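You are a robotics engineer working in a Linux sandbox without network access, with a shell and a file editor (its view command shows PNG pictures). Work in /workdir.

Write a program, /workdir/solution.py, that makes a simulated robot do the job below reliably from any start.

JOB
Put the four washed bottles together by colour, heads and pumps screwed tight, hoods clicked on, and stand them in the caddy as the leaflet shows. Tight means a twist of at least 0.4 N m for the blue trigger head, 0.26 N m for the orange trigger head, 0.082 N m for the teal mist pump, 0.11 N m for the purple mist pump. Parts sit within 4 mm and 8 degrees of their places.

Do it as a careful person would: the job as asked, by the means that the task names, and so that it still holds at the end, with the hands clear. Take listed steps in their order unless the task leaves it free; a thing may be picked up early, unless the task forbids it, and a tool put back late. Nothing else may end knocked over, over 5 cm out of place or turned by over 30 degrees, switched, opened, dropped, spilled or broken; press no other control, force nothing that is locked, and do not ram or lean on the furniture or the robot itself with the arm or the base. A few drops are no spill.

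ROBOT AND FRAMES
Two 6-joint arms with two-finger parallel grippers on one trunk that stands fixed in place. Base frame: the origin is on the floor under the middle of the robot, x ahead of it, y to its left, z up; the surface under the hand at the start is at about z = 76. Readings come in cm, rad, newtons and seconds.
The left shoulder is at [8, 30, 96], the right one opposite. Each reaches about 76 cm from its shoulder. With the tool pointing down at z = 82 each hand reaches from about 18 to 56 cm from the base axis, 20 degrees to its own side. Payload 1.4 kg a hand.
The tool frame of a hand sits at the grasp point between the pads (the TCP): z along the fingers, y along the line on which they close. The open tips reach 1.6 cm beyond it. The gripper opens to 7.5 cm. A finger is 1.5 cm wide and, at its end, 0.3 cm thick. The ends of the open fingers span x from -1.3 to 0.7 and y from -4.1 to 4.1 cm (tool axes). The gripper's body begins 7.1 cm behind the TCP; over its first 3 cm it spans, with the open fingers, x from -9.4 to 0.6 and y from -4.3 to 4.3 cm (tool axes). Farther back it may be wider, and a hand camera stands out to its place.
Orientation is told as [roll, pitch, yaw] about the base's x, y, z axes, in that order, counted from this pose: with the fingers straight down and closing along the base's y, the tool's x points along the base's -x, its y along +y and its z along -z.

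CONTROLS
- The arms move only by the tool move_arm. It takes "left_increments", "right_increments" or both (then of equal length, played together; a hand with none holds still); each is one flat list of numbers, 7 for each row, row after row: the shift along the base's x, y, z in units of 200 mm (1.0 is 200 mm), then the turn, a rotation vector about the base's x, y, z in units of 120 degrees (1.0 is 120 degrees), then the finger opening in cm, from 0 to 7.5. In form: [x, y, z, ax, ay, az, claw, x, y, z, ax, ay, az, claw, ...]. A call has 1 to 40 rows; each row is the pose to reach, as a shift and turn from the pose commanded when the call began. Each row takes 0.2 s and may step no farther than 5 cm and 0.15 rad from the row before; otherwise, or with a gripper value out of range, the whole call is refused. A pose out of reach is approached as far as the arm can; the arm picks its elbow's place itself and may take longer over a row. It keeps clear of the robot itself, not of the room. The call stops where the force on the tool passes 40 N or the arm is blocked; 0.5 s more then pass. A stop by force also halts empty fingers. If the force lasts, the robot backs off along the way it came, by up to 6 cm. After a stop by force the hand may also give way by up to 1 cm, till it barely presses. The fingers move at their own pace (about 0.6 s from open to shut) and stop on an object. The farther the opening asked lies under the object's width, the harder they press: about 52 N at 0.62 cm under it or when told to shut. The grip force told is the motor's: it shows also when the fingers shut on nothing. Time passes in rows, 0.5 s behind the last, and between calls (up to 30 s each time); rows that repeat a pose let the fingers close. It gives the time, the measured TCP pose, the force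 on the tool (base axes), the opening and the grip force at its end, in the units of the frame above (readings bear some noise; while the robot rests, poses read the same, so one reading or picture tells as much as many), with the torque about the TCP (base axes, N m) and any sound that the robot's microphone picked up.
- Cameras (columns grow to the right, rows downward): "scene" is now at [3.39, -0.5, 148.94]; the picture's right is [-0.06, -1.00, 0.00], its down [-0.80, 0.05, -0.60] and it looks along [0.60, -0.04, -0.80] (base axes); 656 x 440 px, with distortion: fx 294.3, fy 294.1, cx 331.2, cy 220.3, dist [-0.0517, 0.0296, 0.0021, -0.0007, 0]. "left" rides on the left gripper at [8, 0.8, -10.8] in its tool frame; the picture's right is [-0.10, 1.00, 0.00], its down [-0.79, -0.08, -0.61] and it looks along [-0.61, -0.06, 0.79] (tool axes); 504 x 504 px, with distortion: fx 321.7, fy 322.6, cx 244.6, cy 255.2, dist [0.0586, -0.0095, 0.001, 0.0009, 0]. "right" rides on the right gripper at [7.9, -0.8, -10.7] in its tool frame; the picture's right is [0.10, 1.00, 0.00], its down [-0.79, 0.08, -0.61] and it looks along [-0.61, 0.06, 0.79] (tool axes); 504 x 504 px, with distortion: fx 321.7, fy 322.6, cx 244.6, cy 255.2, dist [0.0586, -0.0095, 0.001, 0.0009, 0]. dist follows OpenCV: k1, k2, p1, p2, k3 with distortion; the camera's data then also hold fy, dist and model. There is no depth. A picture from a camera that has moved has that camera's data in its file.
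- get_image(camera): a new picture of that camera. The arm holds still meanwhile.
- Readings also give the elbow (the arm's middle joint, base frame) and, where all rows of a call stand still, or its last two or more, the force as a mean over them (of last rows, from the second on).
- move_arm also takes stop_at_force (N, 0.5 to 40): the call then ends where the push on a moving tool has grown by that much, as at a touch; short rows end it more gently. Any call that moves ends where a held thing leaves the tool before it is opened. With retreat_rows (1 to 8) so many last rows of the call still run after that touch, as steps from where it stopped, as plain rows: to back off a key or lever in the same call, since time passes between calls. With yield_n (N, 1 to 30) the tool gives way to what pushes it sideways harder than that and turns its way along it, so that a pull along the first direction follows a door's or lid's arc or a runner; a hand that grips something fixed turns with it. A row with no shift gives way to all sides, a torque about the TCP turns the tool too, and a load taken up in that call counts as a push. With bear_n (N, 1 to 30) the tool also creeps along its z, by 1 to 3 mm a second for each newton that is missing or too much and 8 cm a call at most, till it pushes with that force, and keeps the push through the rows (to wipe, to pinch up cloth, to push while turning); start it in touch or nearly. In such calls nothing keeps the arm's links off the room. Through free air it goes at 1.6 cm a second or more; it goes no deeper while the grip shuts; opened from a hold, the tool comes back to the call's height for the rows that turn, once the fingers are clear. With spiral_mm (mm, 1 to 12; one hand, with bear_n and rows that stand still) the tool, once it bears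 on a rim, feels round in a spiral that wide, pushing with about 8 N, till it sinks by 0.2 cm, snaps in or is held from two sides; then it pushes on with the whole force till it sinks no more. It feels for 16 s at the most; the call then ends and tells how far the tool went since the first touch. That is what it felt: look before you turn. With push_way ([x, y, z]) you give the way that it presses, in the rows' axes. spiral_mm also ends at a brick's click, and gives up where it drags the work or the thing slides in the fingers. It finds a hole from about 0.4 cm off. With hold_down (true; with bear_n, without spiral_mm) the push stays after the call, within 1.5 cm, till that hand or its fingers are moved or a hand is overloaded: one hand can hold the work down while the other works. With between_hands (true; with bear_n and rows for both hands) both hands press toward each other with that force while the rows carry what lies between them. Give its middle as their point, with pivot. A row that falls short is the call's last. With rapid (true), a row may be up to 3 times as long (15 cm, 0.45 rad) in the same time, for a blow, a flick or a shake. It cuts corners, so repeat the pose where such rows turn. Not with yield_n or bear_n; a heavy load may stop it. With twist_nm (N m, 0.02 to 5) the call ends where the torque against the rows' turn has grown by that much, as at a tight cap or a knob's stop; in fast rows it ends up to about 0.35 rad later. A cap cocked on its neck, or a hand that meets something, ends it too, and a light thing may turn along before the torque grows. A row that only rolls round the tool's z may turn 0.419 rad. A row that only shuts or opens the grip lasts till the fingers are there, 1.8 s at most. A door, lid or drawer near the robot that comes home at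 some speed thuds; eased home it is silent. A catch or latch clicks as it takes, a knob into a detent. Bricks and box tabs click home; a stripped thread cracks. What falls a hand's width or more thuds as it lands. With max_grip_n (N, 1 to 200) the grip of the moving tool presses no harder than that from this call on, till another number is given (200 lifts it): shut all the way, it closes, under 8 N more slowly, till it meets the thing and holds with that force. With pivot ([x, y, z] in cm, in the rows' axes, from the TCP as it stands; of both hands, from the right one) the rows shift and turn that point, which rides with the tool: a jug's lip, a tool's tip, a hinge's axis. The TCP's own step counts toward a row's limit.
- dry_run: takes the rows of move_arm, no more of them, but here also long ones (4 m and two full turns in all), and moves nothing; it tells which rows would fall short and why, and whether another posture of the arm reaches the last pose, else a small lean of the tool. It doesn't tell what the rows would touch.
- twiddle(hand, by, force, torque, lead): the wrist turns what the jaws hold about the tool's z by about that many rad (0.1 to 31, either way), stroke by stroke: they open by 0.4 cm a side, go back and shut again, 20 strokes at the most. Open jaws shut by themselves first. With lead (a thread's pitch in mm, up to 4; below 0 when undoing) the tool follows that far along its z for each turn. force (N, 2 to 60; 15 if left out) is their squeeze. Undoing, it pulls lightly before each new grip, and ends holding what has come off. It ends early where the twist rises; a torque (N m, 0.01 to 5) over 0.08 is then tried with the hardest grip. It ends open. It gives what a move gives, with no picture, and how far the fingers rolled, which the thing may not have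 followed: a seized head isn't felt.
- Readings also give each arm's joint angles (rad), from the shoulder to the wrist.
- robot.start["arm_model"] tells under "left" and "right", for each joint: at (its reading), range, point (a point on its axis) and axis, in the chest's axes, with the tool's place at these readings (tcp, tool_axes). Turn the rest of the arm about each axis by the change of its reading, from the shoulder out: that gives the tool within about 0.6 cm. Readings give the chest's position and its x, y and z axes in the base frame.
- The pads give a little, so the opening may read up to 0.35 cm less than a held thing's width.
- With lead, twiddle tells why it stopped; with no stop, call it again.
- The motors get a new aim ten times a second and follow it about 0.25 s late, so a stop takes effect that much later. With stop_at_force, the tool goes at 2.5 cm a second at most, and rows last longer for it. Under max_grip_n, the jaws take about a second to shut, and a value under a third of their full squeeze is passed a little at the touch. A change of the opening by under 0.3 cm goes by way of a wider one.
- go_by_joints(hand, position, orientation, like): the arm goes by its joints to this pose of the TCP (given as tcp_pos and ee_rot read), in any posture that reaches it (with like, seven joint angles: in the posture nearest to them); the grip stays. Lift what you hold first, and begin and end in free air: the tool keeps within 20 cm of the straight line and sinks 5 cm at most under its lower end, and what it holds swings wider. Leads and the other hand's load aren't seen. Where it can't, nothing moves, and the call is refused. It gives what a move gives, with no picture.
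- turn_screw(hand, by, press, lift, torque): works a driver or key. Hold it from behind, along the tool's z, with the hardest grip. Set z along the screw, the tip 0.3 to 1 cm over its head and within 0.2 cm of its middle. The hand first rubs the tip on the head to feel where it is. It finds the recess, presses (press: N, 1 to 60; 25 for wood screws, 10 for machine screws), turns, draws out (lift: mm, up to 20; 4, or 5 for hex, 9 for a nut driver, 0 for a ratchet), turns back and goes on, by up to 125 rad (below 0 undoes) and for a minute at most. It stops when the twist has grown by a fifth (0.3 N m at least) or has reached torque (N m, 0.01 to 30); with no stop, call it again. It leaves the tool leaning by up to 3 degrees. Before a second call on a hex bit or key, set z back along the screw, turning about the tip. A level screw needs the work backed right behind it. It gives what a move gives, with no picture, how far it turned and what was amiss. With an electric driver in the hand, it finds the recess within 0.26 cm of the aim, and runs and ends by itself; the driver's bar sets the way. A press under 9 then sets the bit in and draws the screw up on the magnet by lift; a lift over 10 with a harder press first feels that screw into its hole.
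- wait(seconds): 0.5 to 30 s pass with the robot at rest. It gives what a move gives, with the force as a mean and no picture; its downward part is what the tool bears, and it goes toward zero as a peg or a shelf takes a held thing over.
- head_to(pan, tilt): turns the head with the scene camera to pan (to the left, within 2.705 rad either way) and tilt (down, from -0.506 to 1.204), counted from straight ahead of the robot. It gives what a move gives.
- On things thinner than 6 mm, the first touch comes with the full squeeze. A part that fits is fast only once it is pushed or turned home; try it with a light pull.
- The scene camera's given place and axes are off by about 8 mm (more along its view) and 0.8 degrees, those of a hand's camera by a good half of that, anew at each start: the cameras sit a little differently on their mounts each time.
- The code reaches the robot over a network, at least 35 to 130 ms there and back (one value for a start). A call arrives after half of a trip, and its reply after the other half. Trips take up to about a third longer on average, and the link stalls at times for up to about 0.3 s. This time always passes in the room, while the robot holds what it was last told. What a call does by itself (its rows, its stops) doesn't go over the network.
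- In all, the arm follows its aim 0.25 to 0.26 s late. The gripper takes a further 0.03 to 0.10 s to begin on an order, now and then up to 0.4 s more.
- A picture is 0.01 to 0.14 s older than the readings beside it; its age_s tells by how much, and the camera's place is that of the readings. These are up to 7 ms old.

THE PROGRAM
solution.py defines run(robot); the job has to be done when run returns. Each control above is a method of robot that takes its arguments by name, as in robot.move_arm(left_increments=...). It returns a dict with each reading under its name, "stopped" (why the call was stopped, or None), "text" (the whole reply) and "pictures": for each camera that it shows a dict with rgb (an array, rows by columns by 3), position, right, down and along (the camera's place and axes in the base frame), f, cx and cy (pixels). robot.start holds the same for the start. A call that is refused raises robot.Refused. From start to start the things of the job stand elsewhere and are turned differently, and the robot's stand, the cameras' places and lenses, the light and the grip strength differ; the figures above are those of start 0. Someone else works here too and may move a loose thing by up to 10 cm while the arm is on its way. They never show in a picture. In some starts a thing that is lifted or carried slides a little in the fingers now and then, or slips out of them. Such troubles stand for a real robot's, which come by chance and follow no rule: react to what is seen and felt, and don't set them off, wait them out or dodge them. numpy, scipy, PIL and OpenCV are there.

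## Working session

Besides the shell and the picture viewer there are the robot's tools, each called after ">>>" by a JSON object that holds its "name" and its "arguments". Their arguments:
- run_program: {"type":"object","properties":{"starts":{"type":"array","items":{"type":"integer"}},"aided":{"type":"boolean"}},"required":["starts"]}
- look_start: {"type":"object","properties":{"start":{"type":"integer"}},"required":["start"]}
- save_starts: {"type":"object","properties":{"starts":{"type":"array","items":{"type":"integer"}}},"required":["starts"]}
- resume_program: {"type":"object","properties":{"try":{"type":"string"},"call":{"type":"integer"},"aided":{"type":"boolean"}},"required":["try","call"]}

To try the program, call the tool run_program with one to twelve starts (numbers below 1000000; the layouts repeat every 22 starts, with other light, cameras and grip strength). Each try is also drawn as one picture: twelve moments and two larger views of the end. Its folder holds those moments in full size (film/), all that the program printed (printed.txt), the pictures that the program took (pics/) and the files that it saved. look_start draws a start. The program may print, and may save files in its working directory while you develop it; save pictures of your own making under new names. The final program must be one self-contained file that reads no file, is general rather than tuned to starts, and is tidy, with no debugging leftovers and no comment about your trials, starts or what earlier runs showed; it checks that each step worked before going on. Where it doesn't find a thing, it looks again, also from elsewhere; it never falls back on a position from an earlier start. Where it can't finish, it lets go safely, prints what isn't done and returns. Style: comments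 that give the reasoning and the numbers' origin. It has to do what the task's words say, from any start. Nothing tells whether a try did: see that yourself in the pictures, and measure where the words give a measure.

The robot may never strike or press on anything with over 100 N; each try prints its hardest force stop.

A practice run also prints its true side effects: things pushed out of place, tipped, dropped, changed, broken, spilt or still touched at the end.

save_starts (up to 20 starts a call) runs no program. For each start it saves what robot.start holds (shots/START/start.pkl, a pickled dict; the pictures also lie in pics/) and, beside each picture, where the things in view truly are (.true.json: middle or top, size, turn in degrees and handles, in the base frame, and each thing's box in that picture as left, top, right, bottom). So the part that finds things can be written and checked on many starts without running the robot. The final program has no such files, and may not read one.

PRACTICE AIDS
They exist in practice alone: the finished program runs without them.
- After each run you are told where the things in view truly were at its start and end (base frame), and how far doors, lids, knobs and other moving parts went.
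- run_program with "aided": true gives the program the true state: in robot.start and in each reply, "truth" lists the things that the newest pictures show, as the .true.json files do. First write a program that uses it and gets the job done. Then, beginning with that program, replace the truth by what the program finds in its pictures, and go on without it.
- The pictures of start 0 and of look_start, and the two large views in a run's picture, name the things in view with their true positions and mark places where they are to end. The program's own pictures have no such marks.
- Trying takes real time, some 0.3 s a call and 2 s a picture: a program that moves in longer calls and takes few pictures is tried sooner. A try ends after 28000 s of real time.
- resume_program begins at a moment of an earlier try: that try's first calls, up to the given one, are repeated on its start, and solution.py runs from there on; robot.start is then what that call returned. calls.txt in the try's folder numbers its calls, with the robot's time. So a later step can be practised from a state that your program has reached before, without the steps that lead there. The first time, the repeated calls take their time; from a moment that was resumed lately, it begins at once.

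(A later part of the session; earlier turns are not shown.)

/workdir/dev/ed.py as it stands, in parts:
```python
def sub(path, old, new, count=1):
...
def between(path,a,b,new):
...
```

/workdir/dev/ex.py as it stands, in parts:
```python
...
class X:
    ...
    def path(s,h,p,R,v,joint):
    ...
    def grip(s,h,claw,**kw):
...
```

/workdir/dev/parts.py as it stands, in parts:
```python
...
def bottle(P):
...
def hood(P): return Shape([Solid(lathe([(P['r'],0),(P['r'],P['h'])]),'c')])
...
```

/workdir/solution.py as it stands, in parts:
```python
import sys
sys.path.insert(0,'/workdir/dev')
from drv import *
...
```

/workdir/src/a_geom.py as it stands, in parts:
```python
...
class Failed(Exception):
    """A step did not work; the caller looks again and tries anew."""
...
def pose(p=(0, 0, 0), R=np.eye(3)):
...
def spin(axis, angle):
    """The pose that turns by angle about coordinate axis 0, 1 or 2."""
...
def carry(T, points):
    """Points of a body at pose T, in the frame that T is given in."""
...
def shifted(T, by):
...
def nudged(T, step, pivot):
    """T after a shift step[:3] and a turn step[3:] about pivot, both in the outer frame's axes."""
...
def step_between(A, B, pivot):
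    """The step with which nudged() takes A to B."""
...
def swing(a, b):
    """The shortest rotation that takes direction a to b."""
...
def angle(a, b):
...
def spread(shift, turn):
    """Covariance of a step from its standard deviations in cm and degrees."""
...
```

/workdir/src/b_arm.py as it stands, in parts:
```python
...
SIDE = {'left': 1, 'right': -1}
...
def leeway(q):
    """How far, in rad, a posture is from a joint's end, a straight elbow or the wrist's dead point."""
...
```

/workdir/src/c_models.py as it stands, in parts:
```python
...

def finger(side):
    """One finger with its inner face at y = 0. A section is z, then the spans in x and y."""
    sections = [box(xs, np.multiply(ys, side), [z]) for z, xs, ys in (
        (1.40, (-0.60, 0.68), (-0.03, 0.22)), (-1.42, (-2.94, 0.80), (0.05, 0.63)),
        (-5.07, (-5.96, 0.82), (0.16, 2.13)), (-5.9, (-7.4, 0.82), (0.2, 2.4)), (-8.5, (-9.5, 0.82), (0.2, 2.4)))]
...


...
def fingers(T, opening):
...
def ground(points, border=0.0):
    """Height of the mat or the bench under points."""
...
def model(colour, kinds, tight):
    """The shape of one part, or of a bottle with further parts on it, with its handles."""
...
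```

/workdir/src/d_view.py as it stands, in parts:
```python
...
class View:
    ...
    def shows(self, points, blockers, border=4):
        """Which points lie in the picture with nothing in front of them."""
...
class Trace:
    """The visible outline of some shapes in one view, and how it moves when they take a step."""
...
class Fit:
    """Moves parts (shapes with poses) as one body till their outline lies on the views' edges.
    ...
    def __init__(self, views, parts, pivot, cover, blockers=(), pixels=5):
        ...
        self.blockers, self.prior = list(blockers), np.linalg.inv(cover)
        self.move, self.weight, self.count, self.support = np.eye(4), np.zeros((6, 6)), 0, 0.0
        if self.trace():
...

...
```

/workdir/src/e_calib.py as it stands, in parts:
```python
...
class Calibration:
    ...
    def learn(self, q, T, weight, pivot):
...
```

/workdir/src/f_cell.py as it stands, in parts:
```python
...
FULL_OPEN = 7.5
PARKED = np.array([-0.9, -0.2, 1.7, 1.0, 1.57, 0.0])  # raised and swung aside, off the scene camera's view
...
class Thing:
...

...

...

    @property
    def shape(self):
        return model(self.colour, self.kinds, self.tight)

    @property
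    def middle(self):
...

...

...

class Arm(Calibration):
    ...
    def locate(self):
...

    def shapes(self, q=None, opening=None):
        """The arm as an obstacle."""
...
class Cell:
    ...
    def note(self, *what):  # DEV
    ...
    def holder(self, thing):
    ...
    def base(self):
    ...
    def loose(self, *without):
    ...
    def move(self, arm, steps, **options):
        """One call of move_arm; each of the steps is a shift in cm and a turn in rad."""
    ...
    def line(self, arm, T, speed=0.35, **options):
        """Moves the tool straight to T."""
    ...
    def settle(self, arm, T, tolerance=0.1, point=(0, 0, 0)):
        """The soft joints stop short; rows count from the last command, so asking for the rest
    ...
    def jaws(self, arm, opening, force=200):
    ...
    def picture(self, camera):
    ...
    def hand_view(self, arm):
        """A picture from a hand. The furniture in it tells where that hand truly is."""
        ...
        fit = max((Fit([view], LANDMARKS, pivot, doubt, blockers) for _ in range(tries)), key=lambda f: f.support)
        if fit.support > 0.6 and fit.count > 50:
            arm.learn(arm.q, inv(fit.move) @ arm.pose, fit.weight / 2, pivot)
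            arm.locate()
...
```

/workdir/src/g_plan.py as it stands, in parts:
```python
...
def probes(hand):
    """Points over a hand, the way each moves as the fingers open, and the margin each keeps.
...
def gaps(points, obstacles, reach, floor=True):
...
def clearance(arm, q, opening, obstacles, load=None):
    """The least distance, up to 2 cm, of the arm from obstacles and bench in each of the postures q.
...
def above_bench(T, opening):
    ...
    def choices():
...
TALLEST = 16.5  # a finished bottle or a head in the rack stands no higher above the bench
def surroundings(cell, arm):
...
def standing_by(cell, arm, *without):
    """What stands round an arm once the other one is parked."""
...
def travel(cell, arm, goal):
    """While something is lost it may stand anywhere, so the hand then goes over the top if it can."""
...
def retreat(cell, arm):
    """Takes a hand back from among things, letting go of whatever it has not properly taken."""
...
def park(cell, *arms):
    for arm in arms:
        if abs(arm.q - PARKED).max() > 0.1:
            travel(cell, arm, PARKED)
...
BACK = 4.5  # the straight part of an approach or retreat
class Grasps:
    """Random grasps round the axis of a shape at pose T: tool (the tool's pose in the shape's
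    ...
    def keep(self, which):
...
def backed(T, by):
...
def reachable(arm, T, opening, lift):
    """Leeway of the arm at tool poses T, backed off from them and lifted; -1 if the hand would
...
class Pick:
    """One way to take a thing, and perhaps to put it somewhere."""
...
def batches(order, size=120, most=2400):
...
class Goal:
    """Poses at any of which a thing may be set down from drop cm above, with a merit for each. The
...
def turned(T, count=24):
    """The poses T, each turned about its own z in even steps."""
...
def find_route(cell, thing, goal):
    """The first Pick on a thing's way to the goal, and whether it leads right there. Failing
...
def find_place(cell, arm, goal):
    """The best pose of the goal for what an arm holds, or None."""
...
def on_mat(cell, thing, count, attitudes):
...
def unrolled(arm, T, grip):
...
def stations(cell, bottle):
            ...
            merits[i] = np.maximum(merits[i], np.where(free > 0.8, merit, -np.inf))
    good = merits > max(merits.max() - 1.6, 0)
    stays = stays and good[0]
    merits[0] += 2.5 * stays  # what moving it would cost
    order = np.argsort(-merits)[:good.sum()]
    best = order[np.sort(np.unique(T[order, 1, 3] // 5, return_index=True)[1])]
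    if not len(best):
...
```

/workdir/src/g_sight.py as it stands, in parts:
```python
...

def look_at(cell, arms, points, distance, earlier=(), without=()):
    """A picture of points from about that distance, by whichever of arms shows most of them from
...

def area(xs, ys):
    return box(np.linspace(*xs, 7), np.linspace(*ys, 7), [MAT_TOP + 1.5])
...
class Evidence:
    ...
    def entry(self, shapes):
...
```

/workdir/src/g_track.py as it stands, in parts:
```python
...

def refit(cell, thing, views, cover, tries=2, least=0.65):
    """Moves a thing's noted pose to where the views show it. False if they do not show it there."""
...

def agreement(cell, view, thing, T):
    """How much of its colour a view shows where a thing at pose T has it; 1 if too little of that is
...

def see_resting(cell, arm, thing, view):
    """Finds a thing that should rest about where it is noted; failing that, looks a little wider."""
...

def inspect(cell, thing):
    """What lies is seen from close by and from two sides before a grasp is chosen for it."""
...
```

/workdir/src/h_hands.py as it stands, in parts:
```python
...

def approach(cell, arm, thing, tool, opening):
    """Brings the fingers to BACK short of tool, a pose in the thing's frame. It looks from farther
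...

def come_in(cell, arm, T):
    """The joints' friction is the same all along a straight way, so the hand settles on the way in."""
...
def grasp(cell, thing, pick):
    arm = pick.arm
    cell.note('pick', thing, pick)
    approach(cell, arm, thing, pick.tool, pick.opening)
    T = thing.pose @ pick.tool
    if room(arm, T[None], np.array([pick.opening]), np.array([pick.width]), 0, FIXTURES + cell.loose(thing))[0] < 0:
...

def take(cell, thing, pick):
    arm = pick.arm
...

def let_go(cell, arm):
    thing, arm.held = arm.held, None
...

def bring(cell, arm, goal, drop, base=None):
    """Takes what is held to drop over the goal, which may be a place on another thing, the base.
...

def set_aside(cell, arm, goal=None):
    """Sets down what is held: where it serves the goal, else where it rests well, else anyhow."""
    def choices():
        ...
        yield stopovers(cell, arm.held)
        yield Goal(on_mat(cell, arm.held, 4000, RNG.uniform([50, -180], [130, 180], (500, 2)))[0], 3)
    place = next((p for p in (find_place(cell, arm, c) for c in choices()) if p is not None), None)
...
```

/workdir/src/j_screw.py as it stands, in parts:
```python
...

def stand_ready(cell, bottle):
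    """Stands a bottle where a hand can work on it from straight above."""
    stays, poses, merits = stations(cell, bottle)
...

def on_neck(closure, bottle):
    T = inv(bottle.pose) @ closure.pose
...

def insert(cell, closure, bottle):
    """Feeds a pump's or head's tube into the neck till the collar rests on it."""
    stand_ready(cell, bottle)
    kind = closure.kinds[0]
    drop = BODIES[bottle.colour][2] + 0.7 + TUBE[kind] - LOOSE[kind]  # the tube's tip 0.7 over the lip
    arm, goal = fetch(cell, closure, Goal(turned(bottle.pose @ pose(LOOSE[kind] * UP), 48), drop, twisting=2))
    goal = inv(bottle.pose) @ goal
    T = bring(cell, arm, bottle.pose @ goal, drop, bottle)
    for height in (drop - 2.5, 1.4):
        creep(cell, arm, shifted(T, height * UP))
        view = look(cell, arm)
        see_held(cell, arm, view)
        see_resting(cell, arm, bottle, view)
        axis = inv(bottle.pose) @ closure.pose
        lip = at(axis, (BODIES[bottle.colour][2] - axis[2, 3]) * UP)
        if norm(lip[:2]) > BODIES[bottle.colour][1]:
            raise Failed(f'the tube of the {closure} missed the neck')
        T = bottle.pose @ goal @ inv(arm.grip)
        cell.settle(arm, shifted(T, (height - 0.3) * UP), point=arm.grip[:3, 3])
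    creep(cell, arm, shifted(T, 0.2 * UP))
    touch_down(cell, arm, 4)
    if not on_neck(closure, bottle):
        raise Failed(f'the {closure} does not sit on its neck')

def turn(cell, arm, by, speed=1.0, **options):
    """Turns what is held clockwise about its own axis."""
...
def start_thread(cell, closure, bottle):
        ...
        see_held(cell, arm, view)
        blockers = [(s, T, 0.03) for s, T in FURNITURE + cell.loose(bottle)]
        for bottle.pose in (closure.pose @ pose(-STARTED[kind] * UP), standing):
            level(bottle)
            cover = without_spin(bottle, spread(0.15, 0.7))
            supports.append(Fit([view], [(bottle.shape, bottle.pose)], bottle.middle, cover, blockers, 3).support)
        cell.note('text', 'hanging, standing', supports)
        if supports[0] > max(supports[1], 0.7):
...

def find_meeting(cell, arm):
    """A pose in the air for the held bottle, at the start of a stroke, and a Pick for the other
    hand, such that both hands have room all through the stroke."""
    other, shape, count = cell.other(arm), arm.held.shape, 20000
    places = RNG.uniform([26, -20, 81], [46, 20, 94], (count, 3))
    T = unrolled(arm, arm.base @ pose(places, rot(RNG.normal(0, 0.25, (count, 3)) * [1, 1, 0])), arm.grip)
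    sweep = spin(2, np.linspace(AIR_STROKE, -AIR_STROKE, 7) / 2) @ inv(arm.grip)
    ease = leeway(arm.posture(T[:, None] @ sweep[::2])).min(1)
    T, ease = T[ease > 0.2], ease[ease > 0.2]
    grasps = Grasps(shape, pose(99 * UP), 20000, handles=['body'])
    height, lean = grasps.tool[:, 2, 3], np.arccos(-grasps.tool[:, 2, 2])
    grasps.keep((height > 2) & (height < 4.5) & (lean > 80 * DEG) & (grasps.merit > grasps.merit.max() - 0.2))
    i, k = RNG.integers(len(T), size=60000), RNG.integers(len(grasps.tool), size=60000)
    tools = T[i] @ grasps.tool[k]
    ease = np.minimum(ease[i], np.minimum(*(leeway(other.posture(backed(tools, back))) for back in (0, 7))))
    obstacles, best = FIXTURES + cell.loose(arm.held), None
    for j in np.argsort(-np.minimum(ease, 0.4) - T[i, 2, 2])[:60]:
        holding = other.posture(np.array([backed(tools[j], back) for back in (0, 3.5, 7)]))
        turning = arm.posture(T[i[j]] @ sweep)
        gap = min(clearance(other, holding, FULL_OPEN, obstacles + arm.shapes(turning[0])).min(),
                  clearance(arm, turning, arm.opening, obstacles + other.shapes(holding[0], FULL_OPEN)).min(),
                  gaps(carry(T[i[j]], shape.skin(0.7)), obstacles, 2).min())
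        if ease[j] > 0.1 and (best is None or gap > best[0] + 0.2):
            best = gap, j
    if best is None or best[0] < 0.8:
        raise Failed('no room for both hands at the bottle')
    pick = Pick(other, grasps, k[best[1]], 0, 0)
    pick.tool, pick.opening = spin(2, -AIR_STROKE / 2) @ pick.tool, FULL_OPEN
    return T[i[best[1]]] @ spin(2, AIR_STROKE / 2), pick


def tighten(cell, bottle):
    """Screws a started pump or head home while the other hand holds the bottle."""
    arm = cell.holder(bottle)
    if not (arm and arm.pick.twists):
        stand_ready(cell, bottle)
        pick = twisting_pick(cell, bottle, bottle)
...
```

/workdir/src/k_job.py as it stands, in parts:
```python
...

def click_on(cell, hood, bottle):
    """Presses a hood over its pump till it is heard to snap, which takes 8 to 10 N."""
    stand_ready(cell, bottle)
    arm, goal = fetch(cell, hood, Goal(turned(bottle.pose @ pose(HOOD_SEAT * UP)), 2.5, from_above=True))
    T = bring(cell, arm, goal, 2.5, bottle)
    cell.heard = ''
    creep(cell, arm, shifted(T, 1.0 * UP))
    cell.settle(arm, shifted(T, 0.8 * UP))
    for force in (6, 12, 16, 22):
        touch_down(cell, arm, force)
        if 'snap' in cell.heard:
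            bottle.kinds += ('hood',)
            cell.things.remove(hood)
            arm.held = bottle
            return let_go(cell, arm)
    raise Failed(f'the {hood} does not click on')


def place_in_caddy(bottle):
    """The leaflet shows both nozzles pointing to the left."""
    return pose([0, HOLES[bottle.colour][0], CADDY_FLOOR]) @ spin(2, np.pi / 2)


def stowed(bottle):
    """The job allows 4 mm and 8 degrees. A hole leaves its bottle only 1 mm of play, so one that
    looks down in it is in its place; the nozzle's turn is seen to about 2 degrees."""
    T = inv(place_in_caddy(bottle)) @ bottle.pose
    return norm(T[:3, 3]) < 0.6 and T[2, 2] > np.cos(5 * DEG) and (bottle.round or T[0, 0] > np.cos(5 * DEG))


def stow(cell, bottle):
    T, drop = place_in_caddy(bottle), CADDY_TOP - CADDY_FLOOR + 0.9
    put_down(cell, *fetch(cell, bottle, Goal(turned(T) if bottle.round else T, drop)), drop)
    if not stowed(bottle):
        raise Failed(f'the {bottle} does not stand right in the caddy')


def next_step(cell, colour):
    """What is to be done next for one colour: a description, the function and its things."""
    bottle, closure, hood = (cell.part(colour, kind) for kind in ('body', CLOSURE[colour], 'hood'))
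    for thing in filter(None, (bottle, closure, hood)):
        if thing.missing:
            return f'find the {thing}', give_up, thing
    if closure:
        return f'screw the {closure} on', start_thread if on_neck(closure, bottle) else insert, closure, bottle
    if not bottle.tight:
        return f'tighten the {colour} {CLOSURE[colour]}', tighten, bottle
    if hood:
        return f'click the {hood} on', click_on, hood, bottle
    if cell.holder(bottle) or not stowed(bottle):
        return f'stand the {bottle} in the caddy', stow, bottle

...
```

```bash
cd /workdir; cat > /tmp/e2.py <<'EOF'
import sys; sys.path.insert(0,'/workdir/dev')
from ed import *
sub('g_plan.py',"""    good = merits > max(merits.max() - 1.6, 0)
    stays = stays and good[0]
    merits[0] += 2.5 * stays  # what moving it would cost
    order = np.argsort(-merits)[:good.sum()]
""","""    least = max(merits.max() - 1.5, 0)
    stays = stays and merits[0] > least - 0.6
    merits[0] += 2.5 * stays  # what moving it would cost
    order = np.argsort(-merits)[:np.sum(merits > least)]
""")
# ---- looking
between('g_sight.py',"def look_at(","def area(",'''def look_at(cell, arms, points, distance, earlier=(), without=(), beside=()):
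    """A picture of points from about that distance, by whichever of arms shows most of them from
    a side that the earlier views have not. None if no hand can get there. The other arm is parked
    first, unless it is at work; beside is then the room that it needs."""
    target, count, found = points.mean(0), 8000, []
    for arm in arms:
        blockers = FURNITURE + cell.loose(*without) + cell.other(arm).shapes() * bool(beside)
        ways = at(spin(2, RNG.uniform(-np.pi, np.pi, count)) @ spin(1, RNG.uniform(0.6 if beside else 0.2, 1.3, count)), UP)
        far = distance * RNG.uniform(0.85, 1.4, count)
        # The camera aims below the target, which so stays above the fingers in the picture.
        cameras = (pose(target + far[:, None] * ways, swing(UP, -ways))
                   @ spin(2, RNG.uniform(-np.pi, np.pi, count)) @ spin(0, RNG.uniform(-0.45, -0.1, count)))
        postures = arm.posture(cameras @ inv(arm.mount))
        novelty = np.min([np.sin(angle(ways, v.pose[:3, 3] - target)) for v in earlier] + [np.full(count, 0.9)], 0)
        merits = 1.5 * novelty - far / distance - 0.1 * norm(postures - arm.q, axis=1) + np.minimum(leeway(postures), 0.3)
        usable = (leeway(postures) > 0.12) & (above_bench(cameras @ inv(arm.mount), arm.opening) > 3 + TALLEST * cell.wary)
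        chosen = np.flatnonzero(usable)
        chosen = chosen[np.argsort(-merits[chosen] - RNG.uniform(0, 0.7, len(chosen)))[:240 if beside else 80]]
        obstacles = standing_by(cell, arm) + list(beside)
        for i in chosen[clearance(arm, postures[chosen], arm.opening, obstacles) > 1.7][:70] if len(chosen) else ():
            eye, local = cameras[i, :3, 3], carry(inv(cameras[i]), points)
            slope = local[:, :2] / local[:, 2:]
            seen = (abs(slope) < 0.7).all(1) & (slope[:, 1] < 0.35)
            for shape, T in blockers + fingers(cameras[i] @ inv(arm.mount), arm.opening):
                seen &= shape.entry(T, eye, points - eye) > 1
            found.append((merits[i] + 3 * seen.mean(), arm, postures[i]))
    for _, arm, posture in sorted(found, key=lambda f: -f[0])[:3]:
        try:
            if not beside:
                park(cell, cell.other(arm))
            travel(cell, arm, posture)
            return cell.hand_view(arm)
        except Failed:
            continue


''')
between('g_track.py',"def refit(","def agreement(",'''def in_the_way(cell, thing):
    return [(s, T, 0.03) for s, T in FURNITURE + cell.loose(thing)]


def in_view(cell, thing, view):
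    return len(Trace(view, [(thing.shape, thing.pose)], thing.middle, in_the_way(cell, thing), 3).uv) > 30


def refit(cell, thing, views, cover, tries=2, least=0.68):
    """Moves a thing's noted pose to where the views show it and returns that Fit, or None if they
    do not show it there."""
    parts, cover = [(thing.shape, thing.pose)], without_spin(thing, cover)
    fit = max((Fit(views, parts, thing.middle, cover, in_the_way(cell, thing), 3) for _ in range(tries)),
              key=lambda f: f.support)
    cell.note('fit', thing, views, fit)
    T = fit.move @ thing.pose
    if fit.count > 20 and fit.support > least and any(agreement(cell, view, thing, T) > 0.2 for view in views):
        thing.pose, thing.missing = T, False
        return fit


''')
between('g_track.py',"def see_resting(","def inspect(",'''def see_resting(cell, arm, thing, *views):
    """Finds a thing that should rest about where it is noted; failing that, looks wider and wider.
    One view tells little about some turns, which a wide search would so leave to chance."""
    level(thing)
    if any(in_view(cell, thing, view) for view in views):
        doubt = arm.doubt(arm.q, thing.middle)
        for shift, turn, tries, least in ((0.15, 1.5, 1, 0.85), (0.3, 4, 2, 0.76), (0.7, 10, 4, 0.66)):
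            if refit(cell, thing, views, resting(thing, shift, turn) + doubt, tries, least):
                thing.inspected = least > 0.7
                return
        thing.missing = True
    if thing.missing:
        raise Failed(f'the {thing} is not where it was')


def slack(arm, slide, swivel):
    """Covariance of a held thing. Flat pads fix it sideways, but it can slide along them, swivel
    between them, and roll a little about its own axis."""
    axes, thing = np.kron(np.eye(2), arm.pose[:3, :3]), arm.held
    axes[:3, 3:] = np.cross(arm.pose[:3, :3].T, thing.middle - arm.pose[:3, 3]).T
    cover = axes @ spread([slide, 0.05, slide], [0.7, swivel, 0.7]) @ axes.T
    cover[3:, 3:] += np.outer(thing.pose[:3, 2], thing.pose[:3, 2]) * (0.6 * swivel * DEG) ** 2
    return cover


SLIPS = ((0.1, 1.5, 1, 0.86), (0.25, 5, 2, 0.78), (0.6, 14, 5, 0.68))  # slide, swivel, tries, least support


def see_held(cell, arm, view):
    for slide, swivel, tries, least in SLIPS if in_view(cell, arm.held, view) else ():
        if refit(cell, arm.held, [view], slack(arm, slide, swivel), tries, least):
            arm.grip = inv(arm.pose) @ arm.held.pose
            return True
    return False


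def fit_base(cell, view, base, reach=1.0):
    """Fits what a held thing is to go on or in: a bottle, or else the caddy. None if too little shows."""
    shape, T = (base.shape, base.pose) if base else (CADDY, HOME)
    blockers = [blocker for blocker in in_the_way(cell, base) if blocker[0] is not shape]
    fit = Fit([view], [(shape, T)], at(T, shape.high * UP), spread(0.2 * reach, 0.3 * reach), blockers, 3)
    cell.note('text', f'base n{fit.count} sup{fit.support:.2f}', fit.step)
    return fit if fit.count > 60 and fit.support > 0.7 else None


def sight(cell, arm, base, goal=None):
    """Finds exactly how a held thing stands to its base (see fit_base). One camera tells little
    along its line of sight, and a hand's own often does not show the base at all, so the other
    hand looks too. Given the tool's goal it goes where it sees well and is out of the way, else it
    looks from where it is. Each view is tied to the base, so that the arms' errors cancel."""
    thing, other = arm.held, cell.other(arm)
    views = [look(cell, arm)]
    see_held(cell, arm, views[0])
    if not other.parked:
        views.append(look(cell, other))
    views = [view for view in views if (in_view(cell, base, view) if base else fit_base(cell, view, None))]
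    if goal is not None and not other.held:
        low = carry(thing.pose, thing.shape.skin(1.2))
        points = np.vstack([low, low[low[:, 2] < low[:, 2].min() + 5] * [1, 1, 0] + (low[:, 2].min() - 2) * UP])
        beside = [part for T in (arm.pose, goal, backed(goal, BACK)) for part in arm.shapes(arm.posture(T), FULL_OPEN)]
        for _ in range(2 - len(views)):
            views += filter(None, [look_at(cell, [other], points, 23, views, [thing, base], beside)])
    if base:
        see_resting(cell, other if len(views) > 1 else arm, base, *views)
    tied = [(view, fit) for view in views for fit in [fit_base(cell, view, base)] if fit]
    for view, fit in tied:
        view.pose = inv(fit.move) @ view.pose
    pivot, views = thing.middle, [view for view, _ in tied]
    doubt = 1.5 * arm.doubt(arm.q, pivot) + spread(0.08, 0.3)
    for slide, swivel, tries, least in SLIPS if views else ():
        fit = refit(cell, thing, views, slack(arm, slide, swivel) + doubt, tries + 1, least - 0.06)
        if fit:
            # Part of the difference is the arm's error, the rest lies in the grip.
            seen, cover = thing.pose, np.linalg.inv(fit.weight + fit.prior) + slack(arm, slide, swivel) + spread(0.1, 1)
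            arm.learn(arm.q, seen @ inv(arm.grip), np.linalg.inv(cover), pivot)
            arm.grip = inv(arm.tool(arm.q)) @ seen
            arm.locate()
            return True
    return False


''')
sub('f_cell.py',"""    def shapes(self, q=None""",'''    @property
    def parked(self):
        return abs(self.q - PARKED).max() < 0.1

    def shapes(self, q=None''')
sub('g_plan.py',"if abs(arm.q - PARKED).max() > 0.1:","if not arm.parked:")
sub('f_cell.py',"""        if fit.support > 0.6 and fit.count > 50:
""","""        self.note('text', f'kit {arm.hand[0]} n{fit.count} sup{fit.support:.2f}', fit.step * [1, 1, 1, 57, 57, 57], 'doubt', np.sqrt(np.diag(doubt / 1.5)) * [1, 1, 1, 57, 57, 57])
        if fit.support > 0.6 and fit.count > 50:
""")
sub('d_view.py',"self.move, self.weight, self.count, self.support = np.eye(4), np.zeros((6, 6)), 0, 0.0","self.move, self.weight, self.count, self.support = np.eye(4), np.zeros((6, 6)), 0, 0.0")
# ---- hands
between('h_hands.py',"def approach(","def come_in(",'''def approach(cell, arm, thing, where, opening):
    """Brings the fingers to BACK short of the pose that where() gives. It looks from farther off
    first, in case someone has moved the thing to where the hand is going."""
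    park(cell, cell.other(arm))
    hovers = arm.posture(np.array([shifted(backed(where(), back), rise * UP)
                                   for back, rise in ((10, 4), (12, 1), (7, 5), (9, 0), (4, 4), (BACK, 0))]))
    gap = np.min([clearance(arm, hovers, o, surroundings(cell, arm)) for o in (opening, arm.opening)], 0)
    if gap.max() < 0.8:
        cell.jaws(arm, opening)
        gap = clearance(arm, hovers, opening, surroundings(cell, arm))
    travel(cell, arm, hovers[np.argmax(np.where(leeway(hovers) > 0.04, np.minimum(gap, 0.8), -9))])
    cell.jaws(arm, opening)
    see_resting(cell, arm, thing, look(cell, arm))
    travel(cell, arm, arm.posture(backed(where(), BACK)))
    arm.refuge = arm.pose
    see_resting(cell, arm, thing, look(cell, arm))


''')
sub('h_hands.py',"approach(cell, arm, thing, pick.tool, pick.opening)","approach(cell, arm, thing, lambda: thing.pose @ pick.tool, pick.opening)")
between('h_hands.py',"def take(","def let_go(",'''def check_grip(cell, arm):
    """A tube is too thin to show in the fingers' opening, so there the picture decides."""
    thing = arm.held
    if not see_held(cell, arm, look(cell, arm)) and arm.pick.what == 'tube':
        arm.held, thing.missing = None, True
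        raise Failed(f'the fingers missed the {thing}')


def take(cell, thing, pick):
    grasp(cell, thing, pick)
    creep(cell, pick.arm, shifted(pick.arm.pose, pick.lift * UP), 25)
    check_grip(cell, pick.arm)


''')
between('h_hands.py',"def bring(","def set_aside(",'''def bring(cell, arm, goal, drop, base=None, exactly=False):
    """Takes what is held to drop over the goal, which may be a place on another thing, the base.
    Returns the tool's pose for the goal itself."""
    goal, thing = inv(base.pose) @ goal if base else goal, arm.held
    foot = thing.shape.low[2] * UP  # the point that goes in first

    def place():
        return (base.pose if base else HOME) @ goal
    park(cell, cell.other(arm))
    travel(cell, arm, arm.posture(shifted(place() @ inv(arm.grip), (drop + 0.8) * UP)))
    arm.refuge = arm.pose
    for _ in range(3):
        if exactly:
            seen = sight(cell, arm, base, place() @ inv(arm.grip))
        else:
            view = look(cell, arm)
            seen = see_held(cell, arm, view) or not base
            if base:
                see_resting(cell, arm, base, view)
        if not seen:
            raise Failed(f'the {thing} does not show in the fingers')
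        error = at(place(), foot) - at(thing.pose, foot)
        cell.settle(arm, shifted(place() @ inv(arm.grip), drop * UP), 0.08 if exactly else 0.12, at(arm.grip, foot))
        if norm(error[:2]) < 1 and angle(place()[:3, 2], thing.pose[:3, 2]) < 3 * DEG:
            break
    return place() @ inv(arm.grip)


def put_down(cell, arm, goal):
    T = bring(cell, arm, goal, 3)
    creep(cell, arm, shifted(T, 0.6 * UP))
    cell.settle(arm, shifted(T, 0.5 * UP), 0.15)
    creep(cell, arm, shifted(T, 0.1 * UP))
    touch_down(cell, arm, 3)
    let_go(cell, arm)


''')
between('h_hands.py',"        yield Goal(on_mat(",None,'''        T, _ = on_mat(cell, arm.held, 4000, RNG.uniform([40, -180], [140, 180], (500, 2)))
        yield Goal(T, 3, -12 * abs(T[:, 2, 2]), stopover=True)
    place = next((p for p in (find_place(cell, arm, c) for c in choices()) if p is not None), None)
    if place is None:
        raise Failed(f'no place to set the {arm.held} down')
    put_down(cell, arm, place)


def advance(cell, thing, goal):
    """The Pick that takes a thing right to the goal. If there is none yet, it moves the thing on by
    one stage and returns None."""
    if cell.holder(thing):
        return set_aside(cell, cell.holder(thing), goal)
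    inspect(cell, thing)
    pick, direct = find_route(cell, thing, goal)
    if direct:
        return pick
    if not pick:
        return work_free(cell, thing)
    take(cell, thing, pick)
    put_down(cell, pick.arm, pick.goal)


def fetch(cell, thing, goal):
    """Gets a thing into a hand that can set it at the goal. Returns that arm and the pose to use."""
    for _ in range(16):
        arm = cell.holder(thing)
        place = find_place(cell, arm, goal) if arm else None
        if place is not None:
            return arm, place
        pick = advance(cell, thing, goal)
        if pick:
            take(cell, thing, pick)
    raise Failed(f'no grasp takes the {thing} where it has to go')


def stand(cell, bottle, station):
    put_down(cell, *fetch(cell, bottle, Goal(turned(station), 3)))


def fetch_for(cell, part, bottle, height, drop, **needs):
    """Like fetch, for a part that goes on a bottle at that height. The bottle is first stood at
    the station that serves this best."""
    def over(poses, merits, count):
        return Goal(turned(poses @ pose(height * UP), count), drop, np.repeat(merits, count), **needs)
    for _ in range(20):
        poses, merits, stays = stations(cell, bottle)
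        arm = cell.holder(part)
        place = find_place(cell, arm, over(poses[:1], 0, 48)) if arm and stays else None
        if place is not None:
            return arm, place
        if cell.holder(bottle) or (arm and not stays):
            stand(cell, bottle, poses[np.argmax(merits - 0.08 * norm(poses[:, :3, 3] - part.middle, axis=1))])
            continue
        pick = advance(cell, part, over(poses, merits, 24))
        if pick:
            best = norm(poses[:, :2, 3] - pick.goal[:2, 3], axis=1).argmin()
            take(cell, part, pick) if stays and best == 0 else stand(cell, bottle, poses[best])
    raise Failed(f'no grasp takes the {part} to its bottle')
''')
# ---- screwing
between('j_screw.py',"def stand_ready(","def on_neck(","")
between('j_screw.py',"def insert(","def turn(",'''def insert(cell, closure, bottle):
    """Feeds a pump's or head's tube into the neck till the collar rests on it."""
    kind, (_, neck, lip) = closure.kinds[0], BODIES[bottle.colour]
    drop = lip + 0.6 + TUBE[kind] - LOOSE[kind]  # the tube's tip 0.6 over the lip
    arm, goal = fetch_for(cell, closure, bottle, LOOSE[kind], drop, twisting=2)
    seat = inv(bottle.pose) @ goal
    T = bring(cell, arm, goal, drop, bottle, exactly=True)
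    for height in (drop - 2.5, 1.4):
        creep(cell, arm, shifted(T, height * UP))
        sight(cell, arm, bottle)
        axis = inv(bottle.pose) @ closure.pose
        if norm(at(axis, (lip - axis[2, 3]) * UP)[:2]) > neck:
            raise Failed(f'the tube of the {closure} missed the neck')
        T = bottle.pose @ seat @ inv(arm.grip)
        cell.settle(arm, shifted(T, (height - 0.3) * UP), point=arm.grip[:3, 3])
    creep(cell, arm, shifted(T, 0.2 * UP))
    touch_down(cell, arm, 4)
    if not on_neck(closure, bottle):
        raise Failed(f'the {closure} does not sit on its neck')


''')
sub('j_screw.py',"""        arm = pick.arm
        see_held(cell, arm, look(cell, arm))
    for force in""","""        arm = pick.arm
    park(cell, cell.other(arm))
    see_held(cell, arm, look(cell, arm))
    for force in""")
sub('j_screw.py',"""        blockers = [(s, T, 0.03) for s, T in FURNITURE + cell.loose(bottle)]
""","")
sub('j_screw.py',"""            supports.append(Fit([view], [(bottle.shape, bottle.pose)], bottle.middle, cover, blockers, 3).support)
""","""            supports.append(Fit([view], [(bottle.shape, bottle.pose)], bottle.middle, cover, in_the_way(cell, bottle), 3).support)
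""")
between('j_screw.py',"def find_meeting(","def tighten(",'''def find_meeting(cell, arm):
    """A pose in the air for the held bottle, at the start of a stroke, and a Pick for the other
    hand, such that both hands have room all through the stroke. That hand comes a little from
    below, which it can when the bottle's bottom is swung toward it and away from the robot."""
    other, shape, count = cell.other(arm), arm.held.shape, 20000
    places = RNG.uniform([28, -15, 86], [48, 15, 98], (count, 3))
    tilts = RNG.normal([-30 * SIDE[arm.hand], -15, 0], [12, 10, 0], (count, 3)) * DEG
    T = unrolled(arm, arm.base @ pose(places, rot(tilts)), arm.grip)
    sweep = spin(2, np.linspace(AIR_STROKE, -AIR_STROKE, 7) / 2) @ inv(arm.grip)
    ease = leeway(arm.posture(T[:, None] @ sweep[::2])).min(1)
    T, ease = T[np.argsort(-ease)[:count // 2]], -np.sort(-ease)[:count // 2]
    grasps = Grasps(shape, pose(99 * UP), 30000, handles=['body'])
    height, lean = grasps.tool[:, 2, 3], np.arccos(-grasps.tool[:, 2, 2])
    grasps.keep((height > 2.2) & (height < (3.3 if shape.round else 4.5)) & (lean > (95 if shape.round else 80) * DEG)
                & (grasps.merit > grasps.merit.max() - 0.2))
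    i, k = RNG.integers(len(T), size=60000), RNG.integers(len(grasps.tool), size=60000)
    tools = T[i] @ grasps.tool[k]
    ease = np.minimum(ease[i], np.minimum(*(leeway(other.posture(backed(tools, back))) for back in (0, 7))))
    obstacles, best = FIXTURES + cell.loose(arm.held), (0.8, None)
    for j in np.argsort(-2 * np.minimum(ease, 0.35) - T[i, 2, 2] - RNG.uniform(0, 0.1, len(i)))[:300]:
        holding = other.posture(np.array([backed(tools[j], back) for back in (0, 3.5, 7)]))
        turning = arm.posture(T[i[j]] @ sweep)
        gap = min(clearance(other, holding, FULL_OPEN, obstacles + arm.shapes(turning[0])).min(),
                  clearance(arm, turning, arm.opening, obstacles + other.shapes(holding[0], FULL_OPEN)).min(),
                  gaps(carry(T[i[j]], shape.skin(0.7)), obstacles, 2).min())
        best = (gap, j) if ease[j] > 0.1 and gap > best[0] else best
        if best[0] > 1.7:
            break
    if best[1] is None:
        raise Failed('no room for both hands at the bottle')
    pick = Pick(other, grasps, k[best[1]], 0, 0)
    pick.tool, pick.opening = spin(2, -AIR_STROKE / 2) @ pick.tool, FULL_OPEN
    return T[i[best[1]]] @ spin(2, AIR_STROKE / 2), pick


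''')
sub('j_screw.py',"""        stand_ready(cell, bottle)
""","""        poses, _, stays = stations(cell, bottle)
        if not stays:
            stand(cell, bottle, poses[0])
""")
# ---- job
between('k_job.py',"def click_on(","def place_in_caddy(",'''def click_on(cell, hood, bottle):
    """Presses a hood over its pump till it is heard to snap, which takes 8 to 10 N. One that is
    held a little askew does not snap; let go, it rights itself under the shut fingertips."""
    def snaps(*forces):
        for force in forces:
            if 'snap' not in cell.heard:
                touch_down(cell, arm, force)
        return 'snap' in cell.heard
    arm, goal = fetch_for(cell, hood, bottle, HOOD_SEAT, 2.5, from_above=True)
    T = bring(cell, arm, goal, 2.5, bottle)
    cell.heard = ''
    creep(cell, arm, shifted(T, 1.0 * UP))
    cell.settle(arm, shifted(T, 0.8 * UP))
    if not snaps(6, 12, 16):
        touch_down(cell, arm, 3)
        let_go(cell, arm)
        cell.jaws(arm, 0.6)
        top = pose(at(bottle.pose, (HOOD_SEAT + hood.shape.high[2] + FINGERTIP) * UP), T[:3, :3])
        cell.settle(arm, shifted(top, 1.2 * UP))
        snapped = snaps(6, 12, 16, 20)
        if not snapped:
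            raise Failed(f'the {hood} does not click on')
    bottle.kinds += ('hood',)
    cell.things.remove(hood)
    if arm.held:
        arm.held = bottle
        let_go(cell, arm)
    else:
        retreat(cell, arm)


''')
between('k_job.py',"def stow(","def next_step(",'''def stow(cell, bottle):
    T, depth = place_in_caddy(bottle), CADDY_TOP - CADDY_FLOOR
    arm, goal = fetch(cell, bottle, Goal(turned(T) if bottle.round else T, depth + 0.6))
    T = bring(cell, arm, goal, depth + 0.6, exactly=True)
    cell.line(arm, shifted(T, 0.3 * UP), stop_at_force=12)
    touch_down(cell, arm, 4)
    if bottle.pose[2, 3] > CADDY_FLOOR + depth / 3:  # caught on the hole's rim
        cell.move(arm, [[0] * 6] * 4, bear_n=10, push_way=[0, 0, -1], spiral_mm=4)
        cell.note('text', 'SPIRAL', bottle.pose[:3, 3])
        touch_down(cell, arm, 4)
    sight(cell, arm, None)
    if bottle.pose[2, 3] > CADDY_FLOOR + depth / 3:
        raise Failed(f'the {bottle} does not go into its hole')
    let_go(cell, arm)
    if not cell.other(arm).parked:
        see_resting(cell, cell.other(arm), bottle, look(cell, cell.other(arm)))
    if not stowed(bottle):
        raise Failed(f'the {bottle} does not stand right in the caddy')


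''')
sub('b_arm.py',"def finger(side):","FINGERTIP = 1.4  # how far the fingers reach beyond the TCP\n\n\ndef finger(side):")
sub('b_arm.py',"(1.40, (-0.60, 0.68)","(FINGERTIP, (-0.60, 0.68)")
EOF
python /tmp/e2.py; cat > src/i_shift.py <<'EOF'


# ---------------------------------------------------------------------------------------------
# Getting a thing out from under a rack or out of a corner. If the fingers can get hold of it, a
# random tree finds a way out for both. If not, shut fingertips push it toward where they can;
# a push is foreseen only roughly, so the robot looks and plans anew after each.
# ---------------------------------------------------------------------------------------------

class Field:
    """The distance from some shapes on a grid, for quick tests of very many poses."""

    STEP = 0.2

    def __init__(self, shapes, low, high, reach, floor):
        x, y, z = axes = [np.arange(a, b, self.STEP) for a, b in zip(low, high)]
        self.values = np.full((len(x), len(y), len(z)), reach, np.float16)
        if floor:
            self.values[:] = np.minimum(np.float32(z) - np.float32(ground(box(x, y, [0]))).reshape(len(x), -1, 1), reach)
        for solid, T in ((solid, T) for shape, T in shapes for solid in shape.solids):
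            corners = carry(T, solid.corners)
            i, j, k = (slice(*np.searchsorted(axis, (c.min() - reach, c.max() + reach))) for axis, c in zip(axes, corners.T))
            sheet = carry(inv(T), box([0], y[j], z[k]).reshape(-1, 3))
            for along, block in zip(x[i], self.values[i, j, k]):
                block[:] = np.minimum(block, solid.gap(sheet + along * T[0, :3]).reshape(block.shape))
        self.scale = (pose(self.STEP / 2 - np.array(low)) / self.STEP)[:3]

    def at(self, T, points, slide=0.0, opening=0.0):
        """The distance of each of a body's points, for each of its poses T. See probes for the rest."""
        rows = self.scale @ T
        rows = np.float32(np.concatenate([rows, rows[..., 1:2] * np.reshape(opening, (-1, 1, 1))], 2))
        columns = np.float32(np.c_[points, np.ones(len(points)), np.zeros(len(points)) + slide].T)
        index = 0
        for axis, size in enumerate(self.values.shape):
            index = index * size + (rows[:, axis] @ columns).clip(0, size - 1).astype(np.int32)
        return np.float32(self.values.ravel()[index])

    def hand(self, hand, T, opening, least):
        """The hand's clearance at each of T; once it is under least, it is not worked out further."""
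        points, slide, margin = probes(hand)
        found, opening = np.full(len(T), 9.0), np.zeros(len(T)) + opening
        for part in (np.s_[::31], np.s_[::6], np.s_[1::2]):
            for i in batches(np.flatnonzero(found > least), 500, len(T)):
                found[i] = np.minimum(found[i], (self.at(T[i], points[part], slide[part, 1], opening[i]) - margin[part]).min(1))
        return found

    def entered(self, arm, T, opening, least):
        """The same all along the hand's way in to T, and below zero out of the arm's reach."""
        found, opening = np.full(len(T), 9.0), np.zeros(len(T)) + opening
        for back in (0, 2, BACK):
            i = np.flatnonzero(found > least)
            found[i] = np.minimum(found[i], self.hand(arm.hand, backed(T[i], back), opening[i], least))
            if not back:
                i = np.flatnonzero(found > least)
                found[i[reachable(arm, T[i], opening[i], 0) < 0.08]] = -1
        return found

    def slope(self, T, points):
        """The horizontal way in which the distance grows, at one point for each of the poses T of
        this field's frame. It is shorter than 1 on a surface that faces up or down."""
        around = 0.4 * np.array([[1, 0, 0], [0, 1, 0], [-1, 0, 0], [0, -1, 0]])
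        values = self.at(inv(T) @ pose(points), around)
        return (values[:, :2] - values[:, 2:]) / 0.8


@lru_cache(2)
def own_field(shape):
    return Field([(shape, HOME)], shape.low - 2.2, shape.high + 2.2, 2, False)


def find_way_out(field, thing, picks, margin):
    """One of the picks, and tool poses that take it with the thing out into the open; or None."""
    arm, skin = picks[0].arm, thing.shape.skin(0.5)
    grips, widths = inv(np.array([p.tool for p in picks])), np.array([p.width for p in picks])
    points, slide, _ = probes(arm.hand)
    # Looking up from a point: how far it is to the side of whatever hangs over it.
    roofs = np.uint8((field.values[:, :, field.values.shape[2] // 4:] < 0.6).any(2))
    roofs = cv2.distanceTransform(roofs, cv2.DIST_L2, 3) * Field.STEP

    def rooms(T, k):
        return np.c_[field.hand(arm.hand, T, widths[k], -1), field.at(T @ grips[k], skin).min(1)]

    def passes(A, B, k, before):
        """Which straight moves keep the margin, or at least gain on what they start with."""
        steps, good = step_between(A, B, A[:, :3, 3]), np.ones(len(A), bool)
        lengths = norm(steps[:, :3], axis=1) + 10 * norm(steps[:, 3:], axis=1)
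        for part in np.linspace(1, 0, int(lengths.max() / 0.6) + 2)[:-1]:
            i = np.flatnonzero(good)
            T = nudged(A[i], part * steps[i], A[i, :3, 3])
            need = np.minimum(margin, before[i] + (0.12 * part * lengths[i, None] - 0.1))
            good[i] = (rooms(T, k[i]) > need).all(1) & (leeway(arm.posture(T)) > 0.05)
        return good
EOF
python - <<'EOF'
import sys; sys.path.insert(0,'/workdir/dev')
from lib import *
print(len(probes('left')[0]), [len(model('blue',('head',),False).skin(s)) for s in (.4,.5,.6,.7)])
print([len(s.skin(sp)) for s,sp in zip(FINGERS[1].solids,(.4,.8,1.2))], len(PALM.skin(1.5)), len(CAMERA_BODY['left'].skin(1.2)))
EOF
```

```text
1056 [788, 531, 384, 243]
[148, 102, 92] 276 96Traceback (most recent call last):
  File "/tmp/e2.py", line 429, in <module>
    sub('b_arm.py',"def finger(side):","FINGERTIP = 1.4  # how far the fingers reach beyond the TCP\n\n\ndef finger(side):")
    ~~~^^^^^^^^^^^^^^^^^^^^^^^^^^^^^^^^^^^^^^^^^^^^^^^^^^^^^^^^^^^^^^^^^^^^^^^^^^^^^^^^^^^^^^^^^^^^^^^^^^^^^^^^^^^^^^^^^^^^^
  File "/workdir/dev/ed.py", line 4, in sub
    assert s.count(old)>=1, (path, old[:80])
           ^^^^^^^^^^^^^^^
AssertionError: ('/workdir/src/b_arm.py', 'def finger(side):')
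```

```bash
cd /workdir; ls; wc -l src/*; cat solution.py
```

```text
dev
pics
runs
shots
solution.py
src
src_bak1
start0
v
   251 src/a_geom.py
    58 src/b_arm.py
   149 src/c_models.py
   210 src/d_view.py
    62 src/e_calib.py
   263 src/f_cell.py
   486 src/g_plan.py
   305 src/g_sight.py
   186 src/g_track.py
   191 src/h_hands.py
    91 src/i_shift.py
   201 src/j_screw.py
   156 src/k_job.py
  2609 total
import sys
sys.path.insert(0,'/workdir/dev')
from drv import *
run=main(lib.run)
```

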